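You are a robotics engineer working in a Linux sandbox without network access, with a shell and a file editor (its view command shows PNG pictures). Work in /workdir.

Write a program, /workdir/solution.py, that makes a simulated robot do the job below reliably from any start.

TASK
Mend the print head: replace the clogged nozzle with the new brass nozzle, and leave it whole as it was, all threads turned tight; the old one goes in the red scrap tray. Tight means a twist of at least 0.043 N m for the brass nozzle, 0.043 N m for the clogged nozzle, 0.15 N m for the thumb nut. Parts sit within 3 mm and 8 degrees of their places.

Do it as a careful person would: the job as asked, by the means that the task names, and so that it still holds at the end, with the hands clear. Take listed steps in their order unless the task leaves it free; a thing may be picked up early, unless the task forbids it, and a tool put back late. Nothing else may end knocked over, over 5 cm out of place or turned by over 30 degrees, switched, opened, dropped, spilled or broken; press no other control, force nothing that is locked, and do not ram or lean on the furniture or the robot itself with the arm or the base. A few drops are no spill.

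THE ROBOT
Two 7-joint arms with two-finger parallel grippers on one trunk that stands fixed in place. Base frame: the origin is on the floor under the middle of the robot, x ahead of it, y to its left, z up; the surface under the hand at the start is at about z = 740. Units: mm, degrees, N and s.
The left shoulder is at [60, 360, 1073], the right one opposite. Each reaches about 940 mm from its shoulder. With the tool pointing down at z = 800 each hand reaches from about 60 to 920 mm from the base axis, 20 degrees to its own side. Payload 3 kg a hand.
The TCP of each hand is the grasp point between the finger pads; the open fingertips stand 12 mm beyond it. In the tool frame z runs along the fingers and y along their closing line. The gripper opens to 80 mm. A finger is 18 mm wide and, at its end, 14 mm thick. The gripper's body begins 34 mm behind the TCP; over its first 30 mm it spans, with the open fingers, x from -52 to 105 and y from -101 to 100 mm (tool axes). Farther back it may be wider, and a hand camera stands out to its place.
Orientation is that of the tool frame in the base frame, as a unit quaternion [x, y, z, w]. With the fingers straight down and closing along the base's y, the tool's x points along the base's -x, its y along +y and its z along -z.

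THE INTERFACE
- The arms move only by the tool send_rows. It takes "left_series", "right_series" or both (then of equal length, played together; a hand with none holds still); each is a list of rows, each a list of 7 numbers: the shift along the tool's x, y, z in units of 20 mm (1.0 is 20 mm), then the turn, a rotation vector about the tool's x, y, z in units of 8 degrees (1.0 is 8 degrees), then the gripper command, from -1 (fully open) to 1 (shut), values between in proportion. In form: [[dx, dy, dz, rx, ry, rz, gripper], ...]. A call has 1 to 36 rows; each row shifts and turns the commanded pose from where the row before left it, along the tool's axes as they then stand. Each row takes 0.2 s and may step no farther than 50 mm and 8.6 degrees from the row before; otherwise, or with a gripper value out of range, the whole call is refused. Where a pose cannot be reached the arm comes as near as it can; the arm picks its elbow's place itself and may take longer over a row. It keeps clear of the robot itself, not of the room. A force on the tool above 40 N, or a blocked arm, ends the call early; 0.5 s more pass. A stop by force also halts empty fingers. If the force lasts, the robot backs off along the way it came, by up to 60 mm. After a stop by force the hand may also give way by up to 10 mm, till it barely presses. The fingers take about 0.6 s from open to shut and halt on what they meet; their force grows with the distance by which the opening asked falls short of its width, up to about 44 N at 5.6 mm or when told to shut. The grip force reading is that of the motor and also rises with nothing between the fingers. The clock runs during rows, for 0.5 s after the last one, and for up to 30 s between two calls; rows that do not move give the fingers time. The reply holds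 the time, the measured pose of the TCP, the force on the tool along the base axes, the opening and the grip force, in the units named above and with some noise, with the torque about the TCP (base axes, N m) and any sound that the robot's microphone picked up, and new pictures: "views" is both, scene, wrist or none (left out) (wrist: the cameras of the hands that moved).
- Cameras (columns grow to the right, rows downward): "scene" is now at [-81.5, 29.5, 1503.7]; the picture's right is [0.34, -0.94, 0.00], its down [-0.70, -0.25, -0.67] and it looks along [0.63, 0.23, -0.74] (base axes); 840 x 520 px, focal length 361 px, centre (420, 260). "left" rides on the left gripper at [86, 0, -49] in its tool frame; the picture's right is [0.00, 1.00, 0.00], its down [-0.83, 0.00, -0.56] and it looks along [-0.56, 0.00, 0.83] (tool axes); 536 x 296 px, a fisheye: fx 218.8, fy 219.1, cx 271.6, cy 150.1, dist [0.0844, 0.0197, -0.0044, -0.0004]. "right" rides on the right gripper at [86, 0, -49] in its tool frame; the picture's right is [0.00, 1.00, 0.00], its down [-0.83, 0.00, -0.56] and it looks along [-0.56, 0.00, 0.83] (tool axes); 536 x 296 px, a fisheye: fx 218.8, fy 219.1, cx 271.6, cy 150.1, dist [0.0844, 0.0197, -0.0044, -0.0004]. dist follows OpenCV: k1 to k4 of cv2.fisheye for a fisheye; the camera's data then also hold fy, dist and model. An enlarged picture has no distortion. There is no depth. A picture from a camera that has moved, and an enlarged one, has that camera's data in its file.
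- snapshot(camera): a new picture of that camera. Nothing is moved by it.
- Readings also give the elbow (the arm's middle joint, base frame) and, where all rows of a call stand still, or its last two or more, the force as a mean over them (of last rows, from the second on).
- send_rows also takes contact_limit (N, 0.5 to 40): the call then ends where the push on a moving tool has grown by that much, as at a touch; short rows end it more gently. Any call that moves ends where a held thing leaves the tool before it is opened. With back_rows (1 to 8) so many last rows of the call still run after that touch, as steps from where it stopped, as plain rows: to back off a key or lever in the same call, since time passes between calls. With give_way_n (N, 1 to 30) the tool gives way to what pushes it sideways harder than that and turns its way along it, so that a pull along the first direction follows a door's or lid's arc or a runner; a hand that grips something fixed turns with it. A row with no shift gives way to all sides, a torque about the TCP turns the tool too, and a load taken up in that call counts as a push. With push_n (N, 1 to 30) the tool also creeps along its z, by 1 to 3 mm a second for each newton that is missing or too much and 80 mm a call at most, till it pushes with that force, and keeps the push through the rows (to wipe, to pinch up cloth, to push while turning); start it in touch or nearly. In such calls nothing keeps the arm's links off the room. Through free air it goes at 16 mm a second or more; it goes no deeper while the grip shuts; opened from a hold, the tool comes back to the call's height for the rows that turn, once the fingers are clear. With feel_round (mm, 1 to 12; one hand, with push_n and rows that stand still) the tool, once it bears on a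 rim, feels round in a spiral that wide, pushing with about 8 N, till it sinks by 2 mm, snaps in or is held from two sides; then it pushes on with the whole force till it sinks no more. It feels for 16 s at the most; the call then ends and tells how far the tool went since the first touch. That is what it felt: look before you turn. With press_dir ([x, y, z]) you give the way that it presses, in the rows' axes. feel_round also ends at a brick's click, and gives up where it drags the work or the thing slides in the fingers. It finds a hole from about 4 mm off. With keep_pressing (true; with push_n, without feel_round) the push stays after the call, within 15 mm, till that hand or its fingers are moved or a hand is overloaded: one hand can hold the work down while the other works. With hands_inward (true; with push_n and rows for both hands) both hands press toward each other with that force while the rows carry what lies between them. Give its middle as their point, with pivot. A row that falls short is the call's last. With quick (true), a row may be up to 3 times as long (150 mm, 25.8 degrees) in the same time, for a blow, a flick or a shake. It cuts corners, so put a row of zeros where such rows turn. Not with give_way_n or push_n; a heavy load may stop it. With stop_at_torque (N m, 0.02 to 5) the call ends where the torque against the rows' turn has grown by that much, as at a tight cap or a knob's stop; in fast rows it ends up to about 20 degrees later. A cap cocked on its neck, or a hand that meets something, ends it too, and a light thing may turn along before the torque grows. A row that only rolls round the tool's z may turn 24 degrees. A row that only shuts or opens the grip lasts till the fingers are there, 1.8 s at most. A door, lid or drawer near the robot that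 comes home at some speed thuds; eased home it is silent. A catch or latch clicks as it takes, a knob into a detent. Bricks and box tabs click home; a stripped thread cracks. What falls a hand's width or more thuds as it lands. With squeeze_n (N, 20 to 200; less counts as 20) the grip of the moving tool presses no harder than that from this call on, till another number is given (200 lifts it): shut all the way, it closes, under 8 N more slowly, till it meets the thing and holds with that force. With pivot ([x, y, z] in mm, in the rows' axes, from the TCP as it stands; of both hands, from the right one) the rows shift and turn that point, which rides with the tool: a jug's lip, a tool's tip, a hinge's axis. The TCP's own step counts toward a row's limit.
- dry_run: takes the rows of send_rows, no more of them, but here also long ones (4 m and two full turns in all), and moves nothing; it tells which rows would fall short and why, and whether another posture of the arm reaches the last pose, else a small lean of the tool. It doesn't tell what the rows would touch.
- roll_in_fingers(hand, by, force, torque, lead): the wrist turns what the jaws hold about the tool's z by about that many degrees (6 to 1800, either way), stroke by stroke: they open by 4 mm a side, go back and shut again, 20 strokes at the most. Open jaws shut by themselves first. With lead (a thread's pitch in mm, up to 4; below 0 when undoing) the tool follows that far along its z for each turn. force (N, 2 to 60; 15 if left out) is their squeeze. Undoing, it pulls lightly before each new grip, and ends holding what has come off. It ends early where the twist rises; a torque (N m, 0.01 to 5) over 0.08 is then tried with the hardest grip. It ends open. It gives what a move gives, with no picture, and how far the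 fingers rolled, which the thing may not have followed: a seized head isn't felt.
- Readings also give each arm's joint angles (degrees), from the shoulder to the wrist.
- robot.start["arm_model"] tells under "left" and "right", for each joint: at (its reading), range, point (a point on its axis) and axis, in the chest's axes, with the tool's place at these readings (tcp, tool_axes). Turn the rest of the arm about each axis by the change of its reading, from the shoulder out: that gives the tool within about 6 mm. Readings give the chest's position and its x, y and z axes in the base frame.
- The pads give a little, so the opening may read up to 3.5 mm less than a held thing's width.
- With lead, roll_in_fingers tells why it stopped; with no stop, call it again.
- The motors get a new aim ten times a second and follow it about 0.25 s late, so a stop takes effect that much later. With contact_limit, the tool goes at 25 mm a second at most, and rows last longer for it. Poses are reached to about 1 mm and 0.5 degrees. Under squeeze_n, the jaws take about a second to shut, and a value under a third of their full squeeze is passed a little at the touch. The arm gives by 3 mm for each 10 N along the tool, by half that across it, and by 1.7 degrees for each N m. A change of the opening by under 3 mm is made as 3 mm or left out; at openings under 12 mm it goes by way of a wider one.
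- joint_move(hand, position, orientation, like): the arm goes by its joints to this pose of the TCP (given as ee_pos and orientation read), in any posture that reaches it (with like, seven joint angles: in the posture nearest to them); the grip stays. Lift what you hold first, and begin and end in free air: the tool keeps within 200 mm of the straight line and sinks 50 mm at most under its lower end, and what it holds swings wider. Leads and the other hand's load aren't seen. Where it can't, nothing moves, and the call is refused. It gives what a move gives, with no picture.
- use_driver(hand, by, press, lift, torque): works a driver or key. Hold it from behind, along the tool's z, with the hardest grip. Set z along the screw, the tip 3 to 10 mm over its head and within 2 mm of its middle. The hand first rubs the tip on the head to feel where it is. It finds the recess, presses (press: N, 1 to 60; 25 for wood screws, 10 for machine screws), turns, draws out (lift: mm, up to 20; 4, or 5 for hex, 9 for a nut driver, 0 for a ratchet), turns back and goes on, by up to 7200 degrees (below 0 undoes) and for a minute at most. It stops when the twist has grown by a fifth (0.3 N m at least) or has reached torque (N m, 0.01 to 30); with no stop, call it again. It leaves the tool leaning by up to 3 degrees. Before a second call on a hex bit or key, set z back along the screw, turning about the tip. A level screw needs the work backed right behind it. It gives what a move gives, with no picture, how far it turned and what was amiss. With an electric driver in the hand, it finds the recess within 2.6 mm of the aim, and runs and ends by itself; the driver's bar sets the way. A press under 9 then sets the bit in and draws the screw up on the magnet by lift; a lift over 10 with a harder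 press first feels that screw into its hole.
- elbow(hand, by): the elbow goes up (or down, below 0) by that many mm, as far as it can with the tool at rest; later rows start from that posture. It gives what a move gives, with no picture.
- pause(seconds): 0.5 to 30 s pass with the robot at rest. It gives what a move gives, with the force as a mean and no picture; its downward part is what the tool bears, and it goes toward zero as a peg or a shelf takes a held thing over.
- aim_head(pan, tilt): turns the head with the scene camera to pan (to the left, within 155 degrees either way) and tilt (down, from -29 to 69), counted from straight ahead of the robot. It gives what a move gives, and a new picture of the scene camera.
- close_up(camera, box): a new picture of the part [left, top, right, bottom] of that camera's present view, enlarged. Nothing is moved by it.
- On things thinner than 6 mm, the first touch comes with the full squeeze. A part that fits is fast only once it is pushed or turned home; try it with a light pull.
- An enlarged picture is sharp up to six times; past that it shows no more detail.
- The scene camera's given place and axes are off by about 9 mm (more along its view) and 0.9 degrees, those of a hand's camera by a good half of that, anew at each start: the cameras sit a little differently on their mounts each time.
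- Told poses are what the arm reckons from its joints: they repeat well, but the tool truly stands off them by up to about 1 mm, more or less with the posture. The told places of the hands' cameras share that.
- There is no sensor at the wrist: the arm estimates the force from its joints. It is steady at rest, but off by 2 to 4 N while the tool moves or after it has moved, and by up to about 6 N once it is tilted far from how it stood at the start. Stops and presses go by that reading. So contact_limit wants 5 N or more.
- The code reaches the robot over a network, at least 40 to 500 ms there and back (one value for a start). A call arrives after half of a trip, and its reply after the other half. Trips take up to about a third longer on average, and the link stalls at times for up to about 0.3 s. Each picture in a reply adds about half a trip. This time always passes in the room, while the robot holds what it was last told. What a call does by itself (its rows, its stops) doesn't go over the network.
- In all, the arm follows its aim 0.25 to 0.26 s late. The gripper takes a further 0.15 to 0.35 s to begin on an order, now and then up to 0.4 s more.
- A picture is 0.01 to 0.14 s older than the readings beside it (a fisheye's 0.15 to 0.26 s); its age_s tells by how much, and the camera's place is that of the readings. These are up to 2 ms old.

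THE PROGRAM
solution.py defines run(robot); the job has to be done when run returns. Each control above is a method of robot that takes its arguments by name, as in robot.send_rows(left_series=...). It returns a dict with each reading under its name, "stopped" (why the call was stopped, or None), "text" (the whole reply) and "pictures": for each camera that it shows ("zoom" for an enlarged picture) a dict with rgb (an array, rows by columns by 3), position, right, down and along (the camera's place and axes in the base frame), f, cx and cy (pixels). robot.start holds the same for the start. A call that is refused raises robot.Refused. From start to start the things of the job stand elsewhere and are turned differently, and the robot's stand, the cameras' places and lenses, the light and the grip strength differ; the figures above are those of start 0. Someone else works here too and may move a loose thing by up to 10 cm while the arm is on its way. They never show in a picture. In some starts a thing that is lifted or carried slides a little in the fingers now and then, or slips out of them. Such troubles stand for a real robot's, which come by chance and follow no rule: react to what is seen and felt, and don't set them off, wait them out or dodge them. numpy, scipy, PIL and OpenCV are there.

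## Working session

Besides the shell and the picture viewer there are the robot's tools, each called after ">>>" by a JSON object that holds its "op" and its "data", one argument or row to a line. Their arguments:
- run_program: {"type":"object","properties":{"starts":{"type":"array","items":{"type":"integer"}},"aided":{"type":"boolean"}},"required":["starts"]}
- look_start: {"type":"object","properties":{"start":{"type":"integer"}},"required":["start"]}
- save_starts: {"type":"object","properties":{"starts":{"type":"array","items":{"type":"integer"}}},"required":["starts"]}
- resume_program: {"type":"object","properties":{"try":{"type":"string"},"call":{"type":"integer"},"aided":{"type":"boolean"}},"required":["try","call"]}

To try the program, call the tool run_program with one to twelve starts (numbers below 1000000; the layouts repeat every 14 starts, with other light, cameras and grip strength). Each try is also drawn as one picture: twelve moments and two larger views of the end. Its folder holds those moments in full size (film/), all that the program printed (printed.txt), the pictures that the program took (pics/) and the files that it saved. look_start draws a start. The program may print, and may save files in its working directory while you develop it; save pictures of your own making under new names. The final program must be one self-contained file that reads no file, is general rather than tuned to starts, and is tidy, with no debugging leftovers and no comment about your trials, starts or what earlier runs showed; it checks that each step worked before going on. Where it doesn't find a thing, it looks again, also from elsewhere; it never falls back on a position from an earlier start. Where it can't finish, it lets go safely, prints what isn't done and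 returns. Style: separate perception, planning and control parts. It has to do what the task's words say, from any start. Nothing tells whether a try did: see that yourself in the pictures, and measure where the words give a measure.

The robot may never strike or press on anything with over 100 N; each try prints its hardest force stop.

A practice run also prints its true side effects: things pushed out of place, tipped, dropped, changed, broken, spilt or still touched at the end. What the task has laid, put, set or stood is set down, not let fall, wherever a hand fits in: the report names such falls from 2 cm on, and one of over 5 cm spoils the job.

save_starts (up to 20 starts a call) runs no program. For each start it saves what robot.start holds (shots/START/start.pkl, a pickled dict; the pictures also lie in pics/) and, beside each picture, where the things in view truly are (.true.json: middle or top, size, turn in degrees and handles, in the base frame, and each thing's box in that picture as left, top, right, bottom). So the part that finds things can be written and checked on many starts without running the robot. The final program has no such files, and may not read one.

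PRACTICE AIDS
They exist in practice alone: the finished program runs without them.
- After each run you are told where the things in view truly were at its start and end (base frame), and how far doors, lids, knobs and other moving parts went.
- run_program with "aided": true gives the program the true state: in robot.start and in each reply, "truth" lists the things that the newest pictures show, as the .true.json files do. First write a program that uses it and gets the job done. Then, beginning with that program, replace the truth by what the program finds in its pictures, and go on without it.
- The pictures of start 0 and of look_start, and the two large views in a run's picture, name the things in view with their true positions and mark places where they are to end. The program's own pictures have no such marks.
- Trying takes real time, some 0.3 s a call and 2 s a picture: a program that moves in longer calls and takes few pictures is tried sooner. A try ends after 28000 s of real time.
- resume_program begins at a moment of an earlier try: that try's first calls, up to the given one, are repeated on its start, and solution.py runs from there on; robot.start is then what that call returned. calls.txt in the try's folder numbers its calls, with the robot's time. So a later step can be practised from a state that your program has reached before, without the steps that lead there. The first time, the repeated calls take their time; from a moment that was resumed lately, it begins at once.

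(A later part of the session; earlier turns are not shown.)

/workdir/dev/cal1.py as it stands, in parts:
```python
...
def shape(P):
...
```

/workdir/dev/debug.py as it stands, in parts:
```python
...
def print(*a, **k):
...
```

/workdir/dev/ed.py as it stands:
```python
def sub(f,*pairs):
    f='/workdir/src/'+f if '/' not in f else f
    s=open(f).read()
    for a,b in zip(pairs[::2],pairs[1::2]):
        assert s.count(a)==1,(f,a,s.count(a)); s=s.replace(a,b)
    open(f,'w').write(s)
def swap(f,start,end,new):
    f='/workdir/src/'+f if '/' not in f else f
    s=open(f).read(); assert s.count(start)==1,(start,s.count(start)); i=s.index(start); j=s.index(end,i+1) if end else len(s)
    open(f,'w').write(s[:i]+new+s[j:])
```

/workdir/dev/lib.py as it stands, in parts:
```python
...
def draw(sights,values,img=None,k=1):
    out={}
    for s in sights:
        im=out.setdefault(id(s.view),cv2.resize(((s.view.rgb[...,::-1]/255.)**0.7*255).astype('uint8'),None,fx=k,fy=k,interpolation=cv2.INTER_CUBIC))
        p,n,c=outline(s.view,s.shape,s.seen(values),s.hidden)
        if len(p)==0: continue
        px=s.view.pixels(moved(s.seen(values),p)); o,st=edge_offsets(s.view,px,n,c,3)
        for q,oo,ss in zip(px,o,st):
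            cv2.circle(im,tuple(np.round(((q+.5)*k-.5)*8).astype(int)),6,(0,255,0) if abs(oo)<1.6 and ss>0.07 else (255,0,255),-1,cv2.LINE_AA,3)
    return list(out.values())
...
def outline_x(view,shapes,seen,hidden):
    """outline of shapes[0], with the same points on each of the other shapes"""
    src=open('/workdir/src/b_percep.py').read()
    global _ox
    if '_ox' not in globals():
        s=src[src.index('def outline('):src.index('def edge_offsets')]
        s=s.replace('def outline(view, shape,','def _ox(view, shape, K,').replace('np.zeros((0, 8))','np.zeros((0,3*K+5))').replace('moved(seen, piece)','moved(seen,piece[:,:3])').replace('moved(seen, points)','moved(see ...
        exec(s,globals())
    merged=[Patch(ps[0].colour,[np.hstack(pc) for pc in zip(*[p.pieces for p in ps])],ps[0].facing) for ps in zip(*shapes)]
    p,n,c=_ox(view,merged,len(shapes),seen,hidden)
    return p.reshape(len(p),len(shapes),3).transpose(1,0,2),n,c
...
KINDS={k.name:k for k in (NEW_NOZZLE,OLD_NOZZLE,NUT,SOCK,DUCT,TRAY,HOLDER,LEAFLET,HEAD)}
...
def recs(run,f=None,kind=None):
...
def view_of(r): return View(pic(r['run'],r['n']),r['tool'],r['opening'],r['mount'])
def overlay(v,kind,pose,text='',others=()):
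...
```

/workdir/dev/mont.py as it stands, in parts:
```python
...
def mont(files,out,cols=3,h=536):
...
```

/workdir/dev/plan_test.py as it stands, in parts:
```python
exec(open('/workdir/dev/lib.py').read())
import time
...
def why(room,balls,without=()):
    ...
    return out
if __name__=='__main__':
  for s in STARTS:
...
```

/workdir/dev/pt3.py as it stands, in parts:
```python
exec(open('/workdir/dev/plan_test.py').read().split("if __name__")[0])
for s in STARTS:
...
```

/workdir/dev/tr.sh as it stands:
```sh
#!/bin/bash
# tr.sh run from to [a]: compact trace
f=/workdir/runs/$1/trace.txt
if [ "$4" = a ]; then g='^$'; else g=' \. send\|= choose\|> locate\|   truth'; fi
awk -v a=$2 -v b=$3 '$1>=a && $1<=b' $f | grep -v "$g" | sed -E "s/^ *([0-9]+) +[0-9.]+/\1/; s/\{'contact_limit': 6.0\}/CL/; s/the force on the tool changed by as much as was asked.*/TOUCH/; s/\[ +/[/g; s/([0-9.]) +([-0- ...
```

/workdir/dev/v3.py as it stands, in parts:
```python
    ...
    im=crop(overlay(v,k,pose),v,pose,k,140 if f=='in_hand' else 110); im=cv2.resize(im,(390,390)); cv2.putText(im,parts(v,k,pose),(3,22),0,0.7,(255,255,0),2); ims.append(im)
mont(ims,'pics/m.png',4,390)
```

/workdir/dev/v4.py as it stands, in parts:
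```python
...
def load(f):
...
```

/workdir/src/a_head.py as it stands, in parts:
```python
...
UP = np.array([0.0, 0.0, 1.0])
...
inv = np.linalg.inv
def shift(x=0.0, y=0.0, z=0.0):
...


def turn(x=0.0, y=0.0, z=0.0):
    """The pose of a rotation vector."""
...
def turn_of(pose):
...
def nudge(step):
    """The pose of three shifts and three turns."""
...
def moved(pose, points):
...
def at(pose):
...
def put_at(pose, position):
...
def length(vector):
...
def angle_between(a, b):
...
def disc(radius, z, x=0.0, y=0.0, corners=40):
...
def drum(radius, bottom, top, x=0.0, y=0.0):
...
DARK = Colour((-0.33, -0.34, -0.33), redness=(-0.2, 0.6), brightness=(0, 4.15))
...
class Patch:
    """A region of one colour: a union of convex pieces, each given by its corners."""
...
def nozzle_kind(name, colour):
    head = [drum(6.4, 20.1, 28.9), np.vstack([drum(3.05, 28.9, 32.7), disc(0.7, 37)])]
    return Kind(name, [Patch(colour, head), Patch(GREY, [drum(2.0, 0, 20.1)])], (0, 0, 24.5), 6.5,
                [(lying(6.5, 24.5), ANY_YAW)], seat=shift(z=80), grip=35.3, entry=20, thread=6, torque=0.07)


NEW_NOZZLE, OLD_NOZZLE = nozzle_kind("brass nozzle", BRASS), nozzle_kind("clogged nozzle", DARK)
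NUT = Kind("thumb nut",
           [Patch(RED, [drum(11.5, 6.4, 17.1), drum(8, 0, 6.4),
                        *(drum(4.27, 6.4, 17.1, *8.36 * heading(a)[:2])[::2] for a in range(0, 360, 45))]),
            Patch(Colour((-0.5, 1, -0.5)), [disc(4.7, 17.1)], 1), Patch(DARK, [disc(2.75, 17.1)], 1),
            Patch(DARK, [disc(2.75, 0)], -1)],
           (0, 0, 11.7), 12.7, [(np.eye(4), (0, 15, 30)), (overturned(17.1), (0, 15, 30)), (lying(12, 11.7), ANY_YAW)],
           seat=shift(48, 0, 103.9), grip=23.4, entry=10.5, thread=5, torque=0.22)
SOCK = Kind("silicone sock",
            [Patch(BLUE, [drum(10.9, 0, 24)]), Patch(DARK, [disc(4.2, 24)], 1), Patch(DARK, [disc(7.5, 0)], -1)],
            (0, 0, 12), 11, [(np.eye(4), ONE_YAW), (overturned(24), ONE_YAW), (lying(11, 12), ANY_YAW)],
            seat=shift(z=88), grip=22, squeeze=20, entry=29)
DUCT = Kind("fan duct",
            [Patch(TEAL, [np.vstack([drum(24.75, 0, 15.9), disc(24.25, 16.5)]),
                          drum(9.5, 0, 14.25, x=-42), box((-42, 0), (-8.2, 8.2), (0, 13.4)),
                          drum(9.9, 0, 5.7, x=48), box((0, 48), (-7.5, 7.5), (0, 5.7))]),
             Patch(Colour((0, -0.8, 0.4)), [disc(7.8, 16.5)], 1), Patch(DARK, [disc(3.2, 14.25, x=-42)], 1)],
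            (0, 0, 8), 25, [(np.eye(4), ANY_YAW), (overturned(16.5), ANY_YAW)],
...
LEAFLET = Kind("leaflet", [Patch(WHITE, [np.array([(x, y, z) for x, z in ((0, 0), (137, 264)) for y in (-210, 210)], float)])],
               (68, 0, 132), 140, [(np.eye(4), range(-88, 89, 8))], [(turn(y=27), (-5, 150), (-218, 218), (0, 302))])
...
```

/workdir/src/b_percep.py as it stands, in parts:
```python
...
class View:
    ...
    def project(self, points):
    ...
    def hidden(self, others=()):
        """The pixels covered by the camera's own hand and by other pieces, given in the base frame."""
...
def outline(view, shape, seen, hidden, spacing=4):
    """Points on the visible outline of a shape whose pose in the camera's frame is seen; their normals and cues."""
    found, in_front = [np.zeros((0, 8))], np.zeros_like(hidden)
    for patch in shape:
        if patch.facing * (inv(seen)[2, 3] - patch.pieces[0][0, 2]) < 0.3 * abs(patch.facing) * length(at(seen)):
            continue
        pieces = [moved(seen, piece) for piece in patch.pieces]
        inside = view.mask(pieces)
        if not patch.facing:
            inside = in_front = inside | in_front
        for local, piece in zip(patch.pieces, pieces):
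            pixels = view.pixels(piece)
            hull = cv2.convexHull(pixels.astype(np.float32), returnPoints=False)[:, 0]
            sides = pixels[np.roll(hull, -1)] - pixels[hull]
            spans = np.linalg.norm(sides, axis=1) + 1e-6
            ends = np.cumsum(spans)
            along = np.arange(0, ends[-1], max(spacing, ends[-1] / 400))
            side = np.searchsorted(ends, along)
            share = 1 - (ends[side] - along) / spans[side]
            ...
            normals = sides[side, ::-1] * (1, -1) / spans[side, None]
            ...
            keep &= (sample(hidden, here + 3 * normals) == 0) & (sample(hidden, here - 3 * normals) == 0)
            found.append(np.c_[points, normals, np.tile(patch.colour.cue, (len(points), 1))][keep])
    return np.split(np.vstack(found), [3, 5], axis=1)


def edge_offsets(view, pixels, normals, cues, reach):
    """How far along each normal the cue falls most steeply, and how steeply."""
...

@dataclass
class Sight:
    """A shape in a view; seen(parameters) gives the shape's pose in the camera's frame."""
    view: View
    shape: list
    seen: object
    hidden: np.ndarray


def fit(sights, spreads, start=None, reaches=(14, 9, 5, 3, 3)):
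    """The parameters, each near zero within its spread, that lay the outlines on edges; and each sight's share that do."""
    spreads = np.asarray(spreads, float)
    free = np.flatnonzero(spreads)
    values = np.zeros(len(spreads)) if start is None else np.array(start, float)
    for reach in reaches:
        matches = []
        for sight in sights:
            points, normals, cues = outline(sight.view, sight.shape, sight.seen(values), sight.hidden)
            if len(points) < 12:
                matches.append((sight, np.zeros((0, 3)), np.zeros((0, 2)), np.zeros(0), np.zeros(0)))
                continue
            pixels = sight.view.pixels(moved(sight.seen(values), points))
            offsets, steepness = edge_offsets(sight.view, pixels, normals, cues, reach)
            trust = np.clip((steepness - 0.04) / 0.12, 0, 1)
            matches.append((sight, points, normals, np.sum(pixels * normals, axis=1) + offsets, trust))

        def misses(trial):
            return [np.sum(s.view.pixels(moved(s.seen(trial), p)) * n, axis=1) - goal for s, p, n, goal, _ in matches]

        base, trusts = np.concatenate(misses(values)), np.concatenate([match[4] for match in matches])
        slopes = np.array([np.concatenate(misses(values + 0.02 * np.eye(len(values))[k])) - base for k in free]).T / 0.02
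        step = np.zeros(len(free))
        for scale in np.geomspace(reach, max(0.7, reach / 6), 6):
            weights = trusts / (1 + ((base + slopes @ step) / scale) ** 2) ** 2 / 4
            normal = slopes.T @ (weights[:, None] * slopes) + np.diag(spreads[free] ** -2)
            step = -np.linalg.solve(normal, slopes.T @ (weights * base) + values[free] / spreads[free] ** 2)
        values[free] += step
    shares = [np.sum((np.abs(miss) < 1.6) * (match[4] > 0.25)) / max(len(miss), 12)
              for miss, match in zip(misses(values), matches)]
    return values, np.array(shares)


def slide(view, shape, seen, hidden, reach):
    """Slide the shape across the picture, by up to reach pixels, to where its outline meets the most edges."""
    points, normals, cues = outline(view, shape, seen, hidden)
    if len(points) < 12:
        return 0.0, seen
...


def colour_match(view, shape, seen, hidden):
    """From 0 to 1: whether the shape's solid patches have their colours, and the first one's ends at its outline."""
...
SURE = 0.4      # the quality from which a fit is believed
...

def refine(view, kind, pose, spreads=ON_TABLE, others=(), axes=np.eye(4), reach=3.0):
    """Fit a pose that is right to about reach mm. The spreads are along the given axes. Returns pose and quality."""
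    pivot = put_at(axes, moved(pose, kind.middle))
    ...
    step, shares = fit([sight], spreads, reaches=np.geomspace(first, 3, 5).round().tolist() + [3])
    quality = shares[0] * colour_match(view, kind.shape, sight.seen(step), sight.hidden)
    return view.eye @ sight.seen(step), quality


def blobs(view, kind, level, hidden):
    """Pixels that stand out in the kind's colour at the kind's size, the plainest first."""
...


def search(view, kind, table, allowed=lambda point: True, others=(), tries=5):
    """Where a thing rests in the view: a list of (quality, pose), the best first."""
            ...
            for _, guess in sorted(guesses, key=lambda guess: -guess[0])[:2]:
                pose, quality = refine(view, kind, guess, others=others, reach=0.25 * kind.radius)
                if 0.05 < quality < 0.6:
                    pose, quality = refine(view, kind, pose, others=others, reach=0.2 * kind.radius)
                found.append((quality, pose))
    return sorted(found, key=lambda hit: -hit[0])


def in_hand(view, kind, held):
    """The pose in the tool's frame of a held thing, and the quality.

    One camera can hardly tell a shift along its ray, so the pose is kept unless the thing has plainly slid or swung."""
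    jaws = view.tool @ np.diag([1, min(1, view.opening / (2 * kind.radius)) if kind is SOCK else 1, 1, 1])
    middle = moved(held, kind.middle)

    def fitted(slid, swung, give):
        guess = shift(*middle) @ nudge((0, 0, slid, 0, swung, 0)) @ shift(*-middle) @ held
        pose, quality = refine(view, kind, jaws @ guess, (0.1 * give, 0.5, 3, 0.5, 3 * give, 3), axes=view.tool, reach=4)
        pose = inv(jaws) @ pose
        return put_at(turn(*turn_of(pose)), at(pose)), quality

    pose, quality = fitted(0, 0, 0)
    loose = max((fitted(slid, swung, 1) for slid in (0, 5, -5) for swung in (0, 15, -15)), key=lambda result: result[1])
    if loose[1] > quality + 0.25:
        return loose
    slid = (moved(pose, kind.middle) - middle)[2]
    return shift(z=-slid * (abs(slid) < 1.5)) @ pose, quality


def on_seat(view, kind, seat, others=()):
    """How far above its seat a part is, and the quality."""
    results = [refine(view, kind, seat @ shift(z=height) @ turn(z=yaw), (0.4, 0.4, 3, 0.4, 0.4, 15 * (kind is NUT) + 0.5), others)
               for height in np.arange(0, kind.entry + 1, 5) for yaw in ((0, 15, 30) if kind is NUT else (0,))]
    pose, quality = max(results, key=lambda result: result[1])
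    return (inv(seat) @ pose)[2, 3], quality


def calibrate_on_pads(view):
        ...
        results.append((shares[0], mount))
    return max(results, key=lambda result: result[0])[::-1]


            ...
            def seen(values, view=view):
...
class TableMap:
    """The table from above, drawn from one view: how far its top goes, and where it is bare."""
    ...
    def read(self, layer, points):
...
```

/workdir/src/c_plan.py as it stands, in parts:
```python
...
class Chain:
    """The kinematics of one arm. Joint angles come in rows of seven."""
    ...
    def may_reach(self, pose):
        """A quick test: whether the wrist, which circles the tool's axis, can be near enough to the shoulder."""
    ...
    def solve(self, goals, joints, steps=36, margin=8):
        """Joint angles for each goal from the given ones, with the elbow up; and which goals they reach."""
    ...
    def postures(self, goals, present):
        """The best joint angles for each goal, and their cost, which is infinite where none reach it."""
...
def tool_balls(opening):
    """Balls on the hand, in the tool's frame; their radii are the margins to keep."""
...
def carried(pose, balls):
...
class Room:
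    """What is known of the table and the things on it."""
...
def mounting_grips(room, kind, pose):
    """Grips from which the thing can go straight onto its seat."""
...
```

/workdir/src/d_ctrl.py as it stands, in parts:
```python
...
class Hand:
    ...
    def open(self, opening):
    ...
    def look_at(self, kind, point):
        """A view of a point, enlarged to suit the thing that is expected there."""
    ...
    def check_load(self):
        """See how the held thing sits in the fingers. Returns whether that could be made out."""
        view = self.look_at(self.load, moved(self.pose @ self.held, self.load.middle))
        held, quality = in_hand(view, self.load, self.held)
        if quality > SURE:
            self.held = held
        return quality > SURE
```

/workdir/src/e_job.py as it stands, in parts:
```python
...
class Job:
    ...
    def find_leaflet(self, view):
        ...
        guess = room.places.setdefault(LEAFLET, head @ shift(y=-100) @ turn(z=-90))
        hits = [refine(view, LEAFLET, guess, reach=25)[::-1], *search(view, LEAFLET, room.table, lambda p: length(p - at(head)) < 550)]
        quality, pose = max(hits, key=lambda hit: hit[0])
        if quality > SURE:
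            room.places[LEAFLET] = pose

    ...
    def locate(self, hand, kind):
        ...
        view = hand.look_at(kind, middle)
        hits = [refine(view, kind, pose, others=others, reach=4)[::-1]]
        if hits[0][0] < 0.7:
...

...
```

```bash
cd /workdir && cat > dev/v6.py <<'E'
exec(open('/workdir/dev/lib.py').read())
ims=[]
def crop(v,p,r):
    c=v.project(p).astype(int); im=cv2.copyMakeBorder(((v.rgb[...,::-1]/255.)**0.6*255).astype('uint8'),r,r,r,r,0); return im[c[1]:c[1]+2*r,c[0]:c[0]+2*r].copy()
for run,f,n in [('016_start17','search',126),('016_start17','search',263),('016_start17','search',282),('016_start17','search',293),('016_start17','search',321),('016_start17','in_hand',119),('016_start17','in_hand',277),('016_start17','in_hand',307),('016_start14','on_seat',0),('016_start15','in_hand',0)]:
    r=[r for r in recs(run,f,'sock') if r['n']==n or n==0][-1]; v=view_of(r); p=np.array(r['truth']['centre']) if 'truth' in r else at(v.tool)
    rr=int(22*v.focal/length(p-at(v.eye))); im=cv2.resize(crop(v,p,rr),(310,310),interpolation=cv2.INTER_CUBIC); cv2.putText(im,f"{r['n']} {r.get('truth',{}).get('tilt')}",(3,22),0,0.7,(255,255,0),2); ims.append(im)
mont(ims,'pics/m.png',5,310)
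E
python dev/v6.py
```

```text
(no output)
```

View /workdir/pics/m.png

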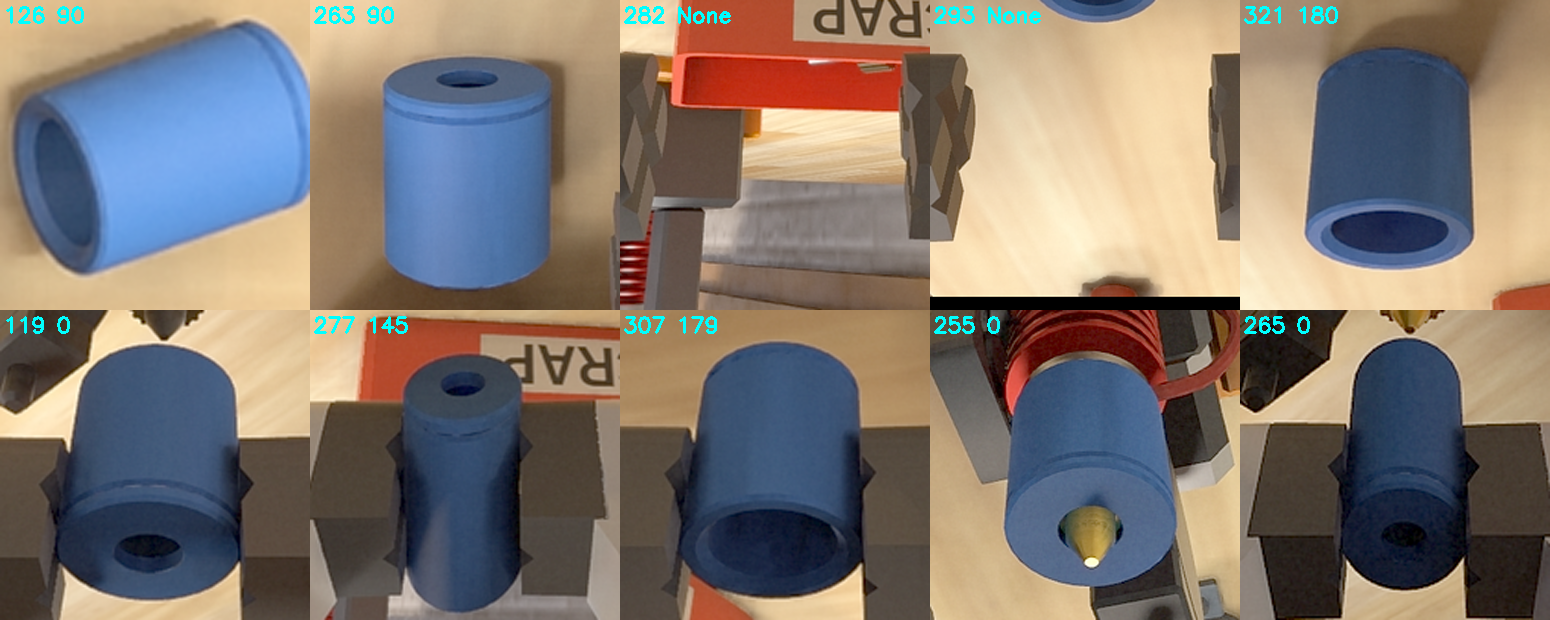

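```bash
cd /workdir && cat >> dev/plan_test.py <<'E'
E
python - <<'E'
s=open('/workdir/dev/plan_test.py').read()
s=s.replace("if __name__","""def undump(run,n,tag='setback'):
    d=pickle.load(open(f'/workdir/runs/{run}/dump_{n}_{tag}.pkl','rb')); room=Room(d['table']); room.places={KINDS[a]:b for a,b in d['places'].items()}
    if d['map']: room.map=TableMap.__new__(TableMap); vars(room.map).update(d['map'])
    st=pickle.load(open(f'/workdir/runs/{run}/start.pkl','rb'))
    return room,{x:Chain(st,x) for x in ('left','right')},d
if __name__""")
open('/workdir/dev/pl.py','w').write(s.split("if __name__")[0])
E
cat > /tmp/t.py <<'E'
exec(open('/workdir/dev/pl.py').read())
room,ch,d=undump('016_start19',231); c=ch['left']; print(c.low,c.high)
for o in mounting_grips(room,DUCT,room.places[DUCT]):
    print(at(o.pose),c.may_reach(o.pose),why(room,carried(o.pose,tool_balls(62)),[DUCT]),c.postures([o.pose],d['hands']['left']['joints']))
E
python /tmp/t.py; dev/tr.sh 016_start19 228 231; ls runs/016_*/dump*route* | wc -l;  ls runs/016_*/dump*route* | head -20; W=190 dev/tr.sh 016_start15 205 232
```

```text
[-164.  -99. -164.    6. -164.  -33. -209.] [164.  99. 164. 174. 164. 179. 119.]
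[660.69 250.29 756.05] True [('table', 2.0, np.int64(1085)), ('red scrap tray', 1, -2.0, np.int64(1292)), ('red scrap tray', 2, -0.1, np.int64(1292))] (array([[ 10.31,  40.16,   0.02, 111.36,  -0.04,  28.48, -79.82]]), array([0.3]))
[660.69 250.29 756.05] True [('table', 2.0, np.int64(1085)), ('red scrap tray', 1, -2.0, np.int64(1154)), ('red scrap tray', 2, -0.1, np.int64(1171))] (array([[ 13.33,  40.22,  -2.86, 111.31,   3.85,  28.55,  97.59]]), array([0.98]))
231   = on_seat pic232 sock [780.4 50.8 828.9]z[0 0 100]y90 -> (-1.14 0.66)
231 > put_on duct
231  > pick left duct mounting_grips
231  = pick  -> False
231  > pick_anyhow duct (left right)
231   > pick left duct any_grips
231   = pick  -> False
231   > pick right duct any_grips
231   = pick  -> False
231  ! pick_anyhow Setback('no hand can get at the fan duct')
231 ! put_on Setback('no hand can get at the fan duct')
231 PRINT Setback: no hand can get at the fan duct
231 > back_off
1
runs/016_start25/dump_136_route.pkl
209    = lower left [680.2 50.6 854.7]z[0 0 -100]y130 1.50 -> 0.45
214   . roll l 0 {'by': 1800, 'lead': 0.8, 'force': 20, 'torque': 0.07} [680.2 50.6 850.7] s-92 l-0 w 20.9 F [0.7 -0.5 1.9] [41 42 -17 92 14 48 107] the twist at the wrist rose to the torque
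217   = on_seat pic218 brass [680.2 50.6 819.4]z[0 0 100]y90 -> (1.84 0.19)
217  ! fasten Setback('the brass nozzle is not down on its seat')
217 ! put_on Setback('the brass nozzle is not down on its seat')
217 PRINT Setback: the brass nozzle is not down on its seat
217 > back_off
218 > put_on brass
218  > find brass
220   > scan left brass [680.2 50.6 794.4] 1.50
222    = search pic223 brass 739.45 <lambda> .. 2 -> ((0.00 [737. 70. 745.9]z[57 -82 0]y122) (0.00 [733.5 27.5 745.9]z[69 72 0]y-136))
223    = search pic224 brass 739.45 <lambda> .. 2 -> ()
223   = scan  -> False
223   > scan left brass [679. -179.4 739.4] 2.20
225    = search pic226 brass 739.45 <lambda> .. 2 -> ()
225   = scan  -> False
225   > scan left brass [681.4 280.5 739.4] 2.20
227    = search pic228 brass 739.45 <lambda> .. 2 -> ()
227   = scan  -> False
227   > is_back_on_seat left brass
228    = on_seat pic229 brass [680.2 50.6 819.4]z[0 0 100]y90 -> (3.86 0.73)
228   = is_back_on_seat  -> True
228  > fasten left brass
228   > reach_seat left brass
```

```bash
cd /workdir && W=150 dev/tr.sh 016_start20 243 256 a | grep -v "> \|choose"; W=150 dev/tr.sh 016_start20 256 275 | grep -v "> seat"; for s in 14 15 16 20 25; do grep -h "on_seat" runs/016_start$s/trace.txt | sed -E 's/.*pic[0-9]+ ([a-z]+) .*->/\1/' | tr '\n' ' '; echo; done; grep -h "feel_round" runs/016_start*/trace.txt | wc -l
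```

```text
243   . send l 1  [680.9 0.9 884.5] s91 l-0 w 49.1 F [0.2 -0.5 0.6]
244   . send l 1  [679.8 1.1 885.8] s91 l-0 w 49.1 F [0.5 -0.5 -0.8]
245   . send l 1  [679.6 1.2 884.5] s90 l-0 w 49.1 F [1.2 -0.4 -0.3]
246   . send l 1  [681.1 1.7 884.8] s91 l-0 w 49.1 F [0.7 -0.4 -0.5]
247   . send l 1  [679.3 1.6 876.3] s91 l-0 w 49.0 F [0.3 0.6 -0.1]
248   . send l 1  [680.4 1.8 876.4] s91 l-0 w 49.0 F [0.1 0.6 -0.8]
249   . send l 1  [680.3 0.5 875.2] s91 l-0 w 49.0 F [0.7 0.9 -1.7]
250   . send l 1  [680.2 1.7 876.5] s91 l-0 w 49.0 F [0.5 0.5 -1.7]
251    . send l 10 CL [680.4 1. 867.4] s91 l-0 w 49.0 F [0.6 -0.4 0.1]   TOUCH
252    . send l 5 CL [679.8 1.2 865.9] s91 l-0 w 49.0 F [0.9 -1.4 0.9]   TOUCH
253    . send l 4 CL [680. 1.3 865.9] s91 l-0 w 49.0 F [0.7 -1.2 1.1]   TOUCH
254   . send l 8 {'push_n': 8, 'press_dir': '..', 'feel_round': 4} [680. -0.8 860.9] s95 l0 w 49.0 F [0.7 -0.2 1.6]   it sank and bears again, or is h
255   . send l 6 {'push_n': 1, 'press_dir': '..'} [680.1 -0.9 861.] s95 l0 w 49.0 F [0.4 -0.6 1.2]
255  ! seat Setback('the fan duct does not go onto its seat')
255 ! put_on Setback('the fan duct does not go onto its seat')
255 PRINT Setback: the fan duct does not go onto its seat
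256  . send l 6  [680.6 -0.7 896.1] s95 l0 w 49.0 F [0.9 0.4 -2.3]
256 > put_on duct
257   = in_hand pic258 duct [-0.8 -0.1 15.7]z[0 1 -100]y0 -> ([0.1 0. 16.6]z[-12 0 -99]y5 0.88)
261   = in_hand pic262 duct [0.1 0. 16.6]z[-12 0 -99]y5 -> ([0.1 -0.1 16.6]z[-12 0 -99]y6 0.84)
268   = lower left [680.2 2.4 853.7]z[1 -12 -99]y96 3 2 -> 0.77
270  = seat  -> True
270  > fasten left duct
270   > reach_seat left duct
275    = lower left [680.2 0.4 853.7]z[0 0 -100]y90 1.50 -> -0.23
brass (-0.15 0.64)  sock (-0.53 0.78)  duct (-0.08 0.90)  nut (0.31 0.90)  
brass (1.84 0.19)   227  748.1   > is_back_on_seat left brass brass (3.86 0.73)   228  748.1   = is_back_on_seat  -> True  brass (0.01 0.66)  sock (-0.79 0.68)  duct (-0.30 0.86)  nut (0.11 0.85)  
brass (0.29 0.68)  sock (-1.16 0.59)  duct (0.67 0.86)  
brass (0.14 0.70)  sock (-0.30 0.62)  duct (-0.09 0.86)  nut (0.03 0.92)  
brass (-0.37 0.54)  sock (-0.58 0.66)  duct (-0.04 0.88)  nut (-0.18 0.87)  
9
```

```bash
cd /workdir && cat > dev/v7.py <<'E'
exec(open('/workdir/dev/lib.py').read())
ims=[]
def crop(im,v,p,r):
    c=v.project(p).astype(int); im=cv2.copyMakeBorder(im,r,r,r,r,0); return im[c[1]:c[1]+2*r,c[0]:c[0]+2*r].copy()
for s,n in [(24,208),(24,233),(17,192),(17,233),(25,198),(21,193),(26,197),(14,197),(19,185),(20,167)]:
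    r=[r for r in recs(f'016_start{s}','in_hand','brass') if r['n']==n][-1]; v=view_of(r); k=NEW_NOZZLE
    pose,q=refine(v,k,v.tool@r['arg'][0],(0.01,0.5,3,0.5,0.01,3),axes=v.tool,reach=4)
    p=moved(pose,(0,0,20)); rr=int(17*v.focal/length(p-at(v.eye))); im=cv2.resize(crop(overlay(v,k,pose),v,p,rr),(310,310),interpolation=cv2.INTER_CUBIC)
    cv2.putText(im,f"{s}/{n} {q:.2f} c{colour_match(v,k.shape,inv(v.eye)@pose,v.hidden()):.2f}",(3,22),0,0.7,(255,255,0),2); ims.append(im)
mont(ims,'pics/m.png',5,310)
E
python dev/v7.py
```

```text
(no output)
```

View /workdir/pics/m.png

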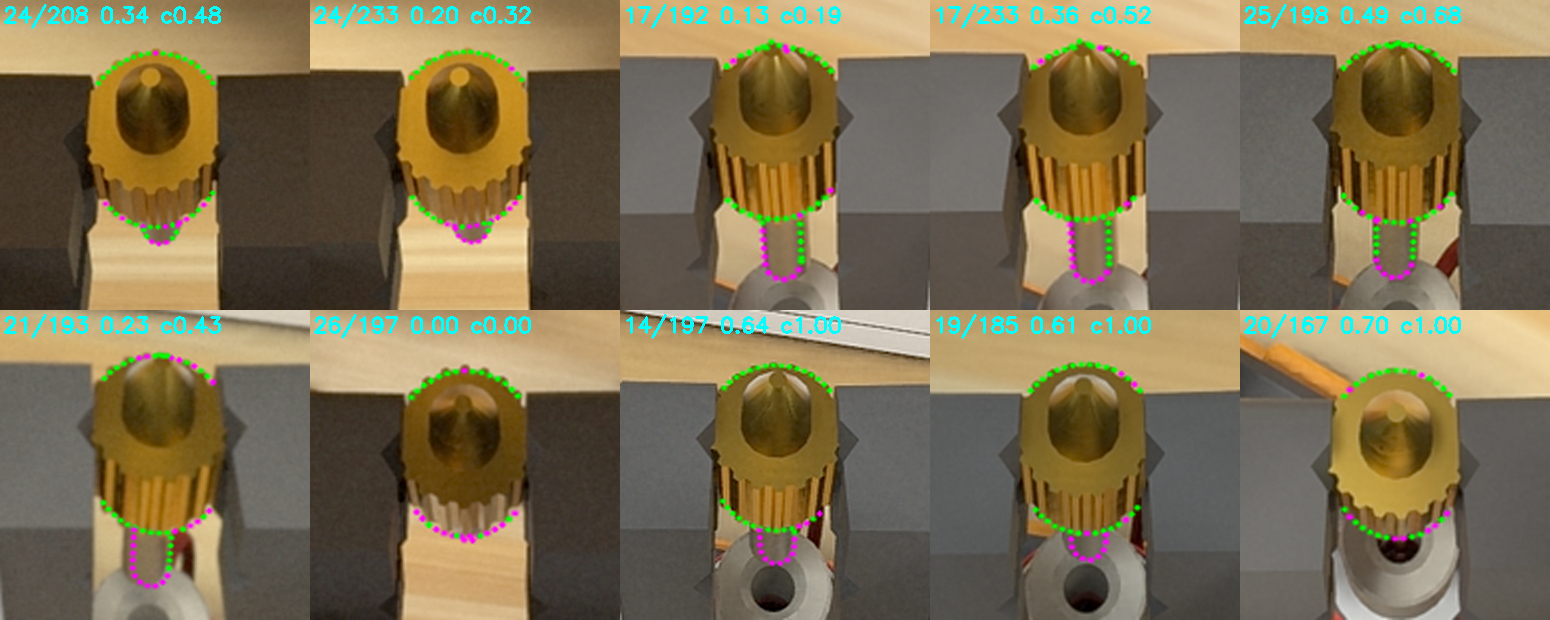

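```bash
cd /workdir && cat > /tmp/p.py <<'E'
exec(open('/workdir/dev/ed.py').read())
sub('a_head.py','Patch(DARK, [disc(7.5, 0)], -1)','Patch(DARK, [disc(8.2, 0)], -1)','Patch(DARK, [disc(4.2, 24)], 1)','Patch(DARK, [disc(4.0, 24)], 1)','grip=23.4','grip=23.8','drum(2.0, 0, 20.1)','drum(2.2, 0, 20.1)')
sub('b_percep.py','''their normals and cues."""
    found, in_front = [np.zeros((0, 8))]''','''their normals and cues;
    and which of them belong to flat marks."""
    found, in_front = [np.zeros((0, 9))]''','< 0.3 * abs(patch.facing)','< 0.2 * abs(patch.facing)',
'np.tile(patch.colour.cue, (len(points), 1))','np.tile((*patch.colour.cue, patch.facing), (len(points), 1))',
'    return np.split(np.vstack(found), [3, 5], axis=1)\n','    found = np.vstack(found)\n    return found[:, :3], found[:, 3:5], found[:, 5:8], found[:, 8] != 0\n',
'    points, normals, cues = outline(view, shape, seen, hidden)\n','    points, normals, cues, _ = outline(view, shape, seen, hidden)\n')
swap('b_percep.py','def fit(sights','def slide(','''@dataclass
class Match:
    """The outline of a sight, and the edges next to it."""
    sight: Sight
    points: np.ndarray
    normals: np.ndarray
    marks: np.ndarray
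    goals: np.ndarray       # where each edge lies along its normal
    trusts: np.ndarray

    @classmethod
    def of(cls, sight, values, reach):
        points, normals, cues, marks = outline(sight.view, sight.shape, sight.seen(values), sight.hidden)
        if len(points) < 12:
            return cls(sight, points[:0], normals[:0], marks[:0], np.zeros(0), np.zeros(0))
        pixels = sight.view.pixels(moved(sight.seen(values), points))
        offsets, steepness = edge_offsets(sight.view, pixels, normals, cues, reach)
        return cls(sight, points, normals, marks, np.sum(pixels * normals, axis=1) + offsets,
                   np.clip((steepness - 0.04) / 0.12, 0, 1))

    def misses(self, values):
        return np.sum(self.sight.view.pixels(moved(self.sight.seen(values), self.points)) * self.normals, axis=1) - self.goals

    def share(self, values):
        """How much of the outline lies on edges. The marks, which tell top from bottom, have a fixed part in that."""
        hits = (np.abs(self.misses(values)) < 1.6) & (self.trusts > 0.25)
        marks = hits[self.marks].mean() if self.marks.any() else 1
        return hits[~self.marks].sum() / max(np.sum(~self.marks), 12) * (0.65 + 0.35 * marks)


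def fit(sights, spreads, start=None, reaches=(14, 9, 5, 3, 3)):
    """The parameters, each near zero within its spread, that lay the outlines on edges; and each sight's share that do."""
    spreads = np.asarray(spreads, float)
    free = np.flatnonzero(spreads)
    values = np.zeros(len(spreads)) if start is None else np.array(start, float)
    for reach in reaches:
        matches = [Match.of(sight, values, reach) for sight in sights]
        base, *nearby = (np.concatenate([match.misses(trial) for match in matches])
                         for trial in (values, *values + 0.02 * np.eye(len(values))[free]))
        slopes, trusts = (np.array(nearby) - base).T / 0.02, np.concatenate([match.trusts for match in matches])
        step = np.zeros(len(free))
        for scale in np.geomspace(reach, max(0.7, reach / 6), 6):
            weights = trusts / (1 + ((base + slopes @ step) / scale) ** 2) ** 2 / 4
            normal = slopes.T @ (weights[:, None] * slopes) + np.diag(spreads[free] ** -2)
            step = -np.linalg.solve(normal, slopes.T @ (weights * base) + values[free] / spreads[free] ** 2)
        values[free] += step
    return values, np.array([match.share(values) for match in matches])


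''')
sub('b_percep.py','axes=np.eye(4), reach=3.0):\n    """Fit a pose that is right to about reach mm. The spreads are along the given axes. Returns pose and quality."""',
'axes=np.eye(4), reach=3.0, known=False):\n    """Fit a pose that is right to about reach mm. The spreads are along the given axes. Returns pose and quality.\n\n    Of a thing that is known to be there only the main colour is checked, since bright steel mirrors what is near it."""',
'colour_match(view, kind.shape, sight.seen(step), sight.hidden)','colour_match(view, kind.shape[:1] if known else kind.shape, sight.seen(step), sight.hidden)',
'15 * (kind is NUT) + 0.5), others)','15 * (kind is NUT) + 0.5), known=True)','def on_seat(view, kind, seat, others=()):','def on_seat(view, kind, seat):','np.arange(0, kind.entry + 1, 5)','np.arange(0, kind.entry + 1, 3)')
swap('b_percep.py','def in_hand(','def on_seat(','''def in_hand(view, kind, held):
    """The pose of a held thing in the tool's frame, and whether it is seen to sit at the angle it was taken at.

    One camera can hardly tell a shift along its ray, so the pose is kept unless the thing has plainly slid or swung."""
    jaws = view.tool @ np.diag([1, min(1, view.opening / (2 * kind.radius)) if kind is SOCK else 1, 1, 1])
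    middle = moved(held, kind.middle)

    def fitted(slid, swung, give):
        guess = shift(*middle) @ nudge((0, 0, slid, 0, swung, 0)) @ shift(*-middle) @ held
        spreads = (0.1 * give, 0.5, 3, 0.5, 3 * give, 3 if kind in (NUT, DUCT) else 0.7)
        pose, quality = refine(view, kind, jaws @ guess, spreads, axes=view.tool, reach=4, known=True)
        pose = inv(jaws) @ pose
        return quality, put_at(turn(*turn_of(pose)), at(pose))

    quality, pose = fitted(0, 0, 0)
    if quality < 0.6:
        quality, pose = best([(quality + 0.1, pose), fitted(5, 0, 0), fitted(-5, 0, 0)])
    if quality < 0.55 or kind is DUCT:
        loose = best([fitted(slid, swung, 1) for slid in (0, 5, -5) for swung in (0, 12, -12, 25, -25)])
        if loose[0] > max(SURE, quality + 0.15) and angle_between(loose[1][:3, 2], held[:3, 2]) > 4:
            return loose[1], False
    if quality < SURE:
        return held, False
    slid = (moved(pose, kind.middle) - middle)[2]
    return shift(z=-slid * (abs(slid) < 1.5)) @ pose, True


''')
sub('b_percep.py','def blobs(view','''def best(hits):
    """The best of some (quality, result)s; of none, one of no quality."""
    return max(hits, key=lambda hit: hit[0], default=(0.0, None))


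def blobs(view''')
sub('d_ctrl.py','''Returns whether that could be made out."""
        view = self.look_at(self.load, moved(self.pose @ self.held, self.load.middle))
        held, quality = in_hand(view, self.load, self.held)
        if quality > SURE:
            self.held = held
        return quality > SURE''','''Returns whether it is known well enough to be fitted."""
        view = self.look_at(self.load, moved(self.pose @ self.held, self.load.middle))
        self.held, firm = in_hand(view, self.load, self.held)
        return firm''')
# refine returns (quality, pose) like search
sub('b_percep.py','Returns pose and quality.','Returns quality and pose.','    return view.eye @ sight.seen(step), quality\n','    return quality, view.eye @ sight.seen(step)\n',
'''                pose, quality = refine(view, kind, guess, others=others, reach=0.25 * kind.radius)
                if 0.05 < quality < 0.6:
                    pose, quality = refine(view, kind, pose, others=others, reach=0.2 * kind.radius)
''','''                quality, pose = refine(view, kind, guess, others=others, reach=0.25 * kind.radius)
                if 0.05 < quality < 0.6:
                    quality, pose = refine(view, kind, pose, others=others, reach=0.2 * kind.radius)
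''','        pose, quality = refine(view, kind, jaws @ guess','        quality, pose = refine(view, kind, jaws @ guess',
'    pose, quality = max(results, key=lambda result: result[1])\n    return (inv','    quality, pose = best(results)\n    return (inv',
'    return max(results, key=lambda result: result[0])[::-1]','    return best(results)[::-1]')
sub('e_job.py','''        hits = [refine(view, LEAFLET, guess, reach=25)[::-1], *search(view, LEAFLET, room.table, lambda p: length(p - at(head)) < 550)]
        quality, pose = max(hits, key=lambda hit: hit[0])
''','''        hits = search(view, LEAFLET, room.table, lambda point: length(point - at(head)) < 550)
        quality, pose = best([refine(view, LEAFLET, guess, reach=25), *hits])
''','reach=4)[::-1]]','reach=4)]','        quality, pose = max(hits, key=lambda hit: hit[0])\n','        quality, pose = best(hits)\n')
sub('/workdir/dev/lib.py','p,n,c=outline(s.view,s.shape,s.seen(values),s.hidden)','p,n,c,_=outline(s.view,s.shape,s.seen(values),s.hidden)')
E
python /tmp/p.py && cat > dev/v8.py <<'E'
exec(open('/workdir/dev/lib.py').read())
import time
runs=[f'016_start{s}' for s in (14,15,16,17,19,20,21,24,25,26)]
_ref=refine; Q=[]
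def refine(*a,**k):
    r=_ref(*a,**k); Q.append(r[0]); return r
res={}
for run in runs:
    prev=None
    for r in recs(run,'in_hand'):
        if r['n']>400: break
        v=view_of(r); k=KINDS[r['kind']]; Q.clear(); h,f=in_hand(v,k,r['arg'][0])
        t=r.get('truth'); tilt=angle_between((v.tool@r['arg'][0])[:3,2],UP)
        bad=t and abs(tilt-t['tilt'])>5
        res.setdefault(k.name,[]).append(f"{Q[0]:.2f}"+('' if f else f'!{run[9:]}/{r["n"]}')+('*' if bad else '')+(f'(s{(moved(h,k.middle)-moved(r["arg"][0],k.middle))[2]:.1f})' if abs((moved(h,k.middle)-moved(r["arg"][0],k.middle))[2])>1 else ''))
for k,v in res.items(): print(k,' '.join(v))
print('sock search')
for r in recs('016_start17','search','sock')[:14]:
    v=view_of(r); hits=search(v,SOCK,740.5,tries=2)
    print(r['n'],[(round(float(q),2),(p[:3,2]*10).round().astype(int).tolist()) for q,p in hits[:3]])
E
python dev/v8.py
```

```text
thumb nut 0.42(s1.7) 0.66 0.70 0.71 0.37(s4.0) 0.33 0.52 0.75 0.28!16/65 0.38 0.57 0.42 0.38 0.48 0.25!19/77 0.51 0.43 0.26!20/73 0.37 0.46 0.29!21/60 0.42 0.55 0.62 0.63 0.61 0.53 0.71 0.65 0.17!26/71 0.42
fan duct 0.77 0.96 0.93 0.73 0.62 0.94 0.91 0.59 0.85 0.84 0.94 0.80 0.75 0.74 0.43(s3.3) 0.85 0.82 0.74 0.94 0.83 0.14!20/258* 0.79 0.65 0.79 0.80 0.79 0.85 0.70 0.77 0.84 0.57 0.83
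silicone sock 0.64 0.60 0.64 0.71 0.70 0.58 0.66 0.73 0.61 0.64 0.61 0.68 0.64 0.62 0.61 0.63 0.42* 0.40* 0.81 0.67 0.67 0.66 0.61 0.53 0.37 0.82 0.69 0.61 0.72 0.70 0.61 0.49 0.61 0.64 0.63 0.59 0.53 0.69 0.59 0.65
clogged nozzle 0.72(s2.3) 0.76 0.54(s2.6) 0.71(s2.7) 0.78 0.75 0.91 0.87 0.59 0.74 0.81 0.74 0.55 0.72 0.64 0.67(s1.8) 0.68 0.75 0.67 0.67(s1.6) 0.81(s1.6)
brass nozzle 0.44 0.70 0.68 0.75 0.81 0.58 0.41 0.90 0.65 0.23!17/174 0.77 0.60 0.41!17/198* 0.80 0.76 0.65 0.64 0.66 0.67 0.77 0.14!21/169 0.72 0.57 0.46* 0.53* 0.45* 0.28!24/185 0.64 0.65 0.65 0.31!24/241* 0.68 0.88 0.63 0.08!26/177 0.62 0.87*
sock search
126 [(0.63, [4, -9, 0]), (0.63, [4, -9, 0]), (0.63, [4, -9, 0])]
263 [(0.6, [-4, 9, 0]), (0.48, [4, -9, 0]), (0.18, [0, 0, 10])]
282 [(0.6, [0, 0, -10]), (0.5, [0, 0, 10]), (0.32, [9, 4, 0])]
289 [(0.6, [0, 0, -10]), (0.58, [0, 0, 10]), (0.29, [0, -10, 0])]
293 [(0.62, [0, 0, -10]), (0.52, [0, 0, 10]), (0.4, [-1, -10, 0])]
316 [(0.6, [0, 0, -10]), (0.52, [0, 0, 10]), (0.34, [10, -2, 0])]
321 [(0.6, [0, 0, -10]), (0.58, [0, 0, 10]), (0.28, [-2, -10, 0])]
325 [(0.62, [0, 0, -10]), (0.52, [0, 0, 10]), (0.42, [-5, -9, 0])]
330 [(0.61, [0, 0, -10]), (0.59, [0, 0, 10]), (0.33, [9, -5, 0])]
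335 [(0.62, [0, 0, -10]), (0.51, [0, 0, 10]), (0.42, [4, 9, 0])]
339 [(0.58, [0, 0, -10]), (0.58, [0, 0, 10]), (0.32, [9, -4, 0])]
343 [(0.62, [0, 0, -10]), (0.51, [0, 0, 10]), (0.42, [-2, -10, 0])]
346 [(0.6, [0, 0, -10]), (0.59, [0, 0, 10]), (0.31, [9, -4, 0])]
350 [(0.61, [0, 0, -10]), (0.5, [0, 0, 10]), (0.38, [-4, -9, 0])]
```

```bash
cd /workdir && cat > dev/v7.py <<'E'
exec(open('/workdir/dev/lib.py').read())
ims=[]
def crop(im,v,p,r):
    c=v.project(p).astype(int); im=cv2.copyMakeBorder(im,r,r,r,r,0); return im[c[1]:c[1]+2*r,c[0]:c[0]+2*r].copy()
L=[(17,'search','sock',293),(17,'search','sock',321),(17,'search','sock',263),(17,'in_hand','sock',119),(14,'on_seat','sock',0),(16,'in_hand','nut',65),(26,'in_hand','nut',71),(15,'in_hand','nut',0),(14,'on_seat','nut',0),(19,'in_hand','nut',77)]
for s,f,kn,n in L:
    r=[r for r in recs(f'016_start{s}',f,kn) if r['n']==n or n==0][-1]; v=view_of(r); k=KINDS[r['kind']]
    if f=='search': q,pose=search(v,k,740.5,tries=2)[0]
    elif f=='in_hand': q,pose=refine(v,k,jaws(v,k)@r['arg'][0],(0.01,0.5,3,0.5,0.01,3),axes=v.tool,reach=4)
    else: q,pose=best([refine(v,k,r['arg'][0]@turn(z=a),(.4,.4,3,.4,.4,15)) for a in (0,15,30)])
    p=moved(pose,k.middle); rr=int(21*v.focal/length(p-at(v.eye))); im=cv2.resize(crop(overlay(v,k,pose),v,p,rr),(310,310),interpolation=cv2.INTER_CUBIC)
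    cv2.putText(im,f"{s}/{n} {q:.2f}",(3,22),0,0.7,(255,255,0),2); ims.append(im)
mont(ims,'pics/m.png',5,310)
E
python dev/v7.py
```

```text
(no output)
```

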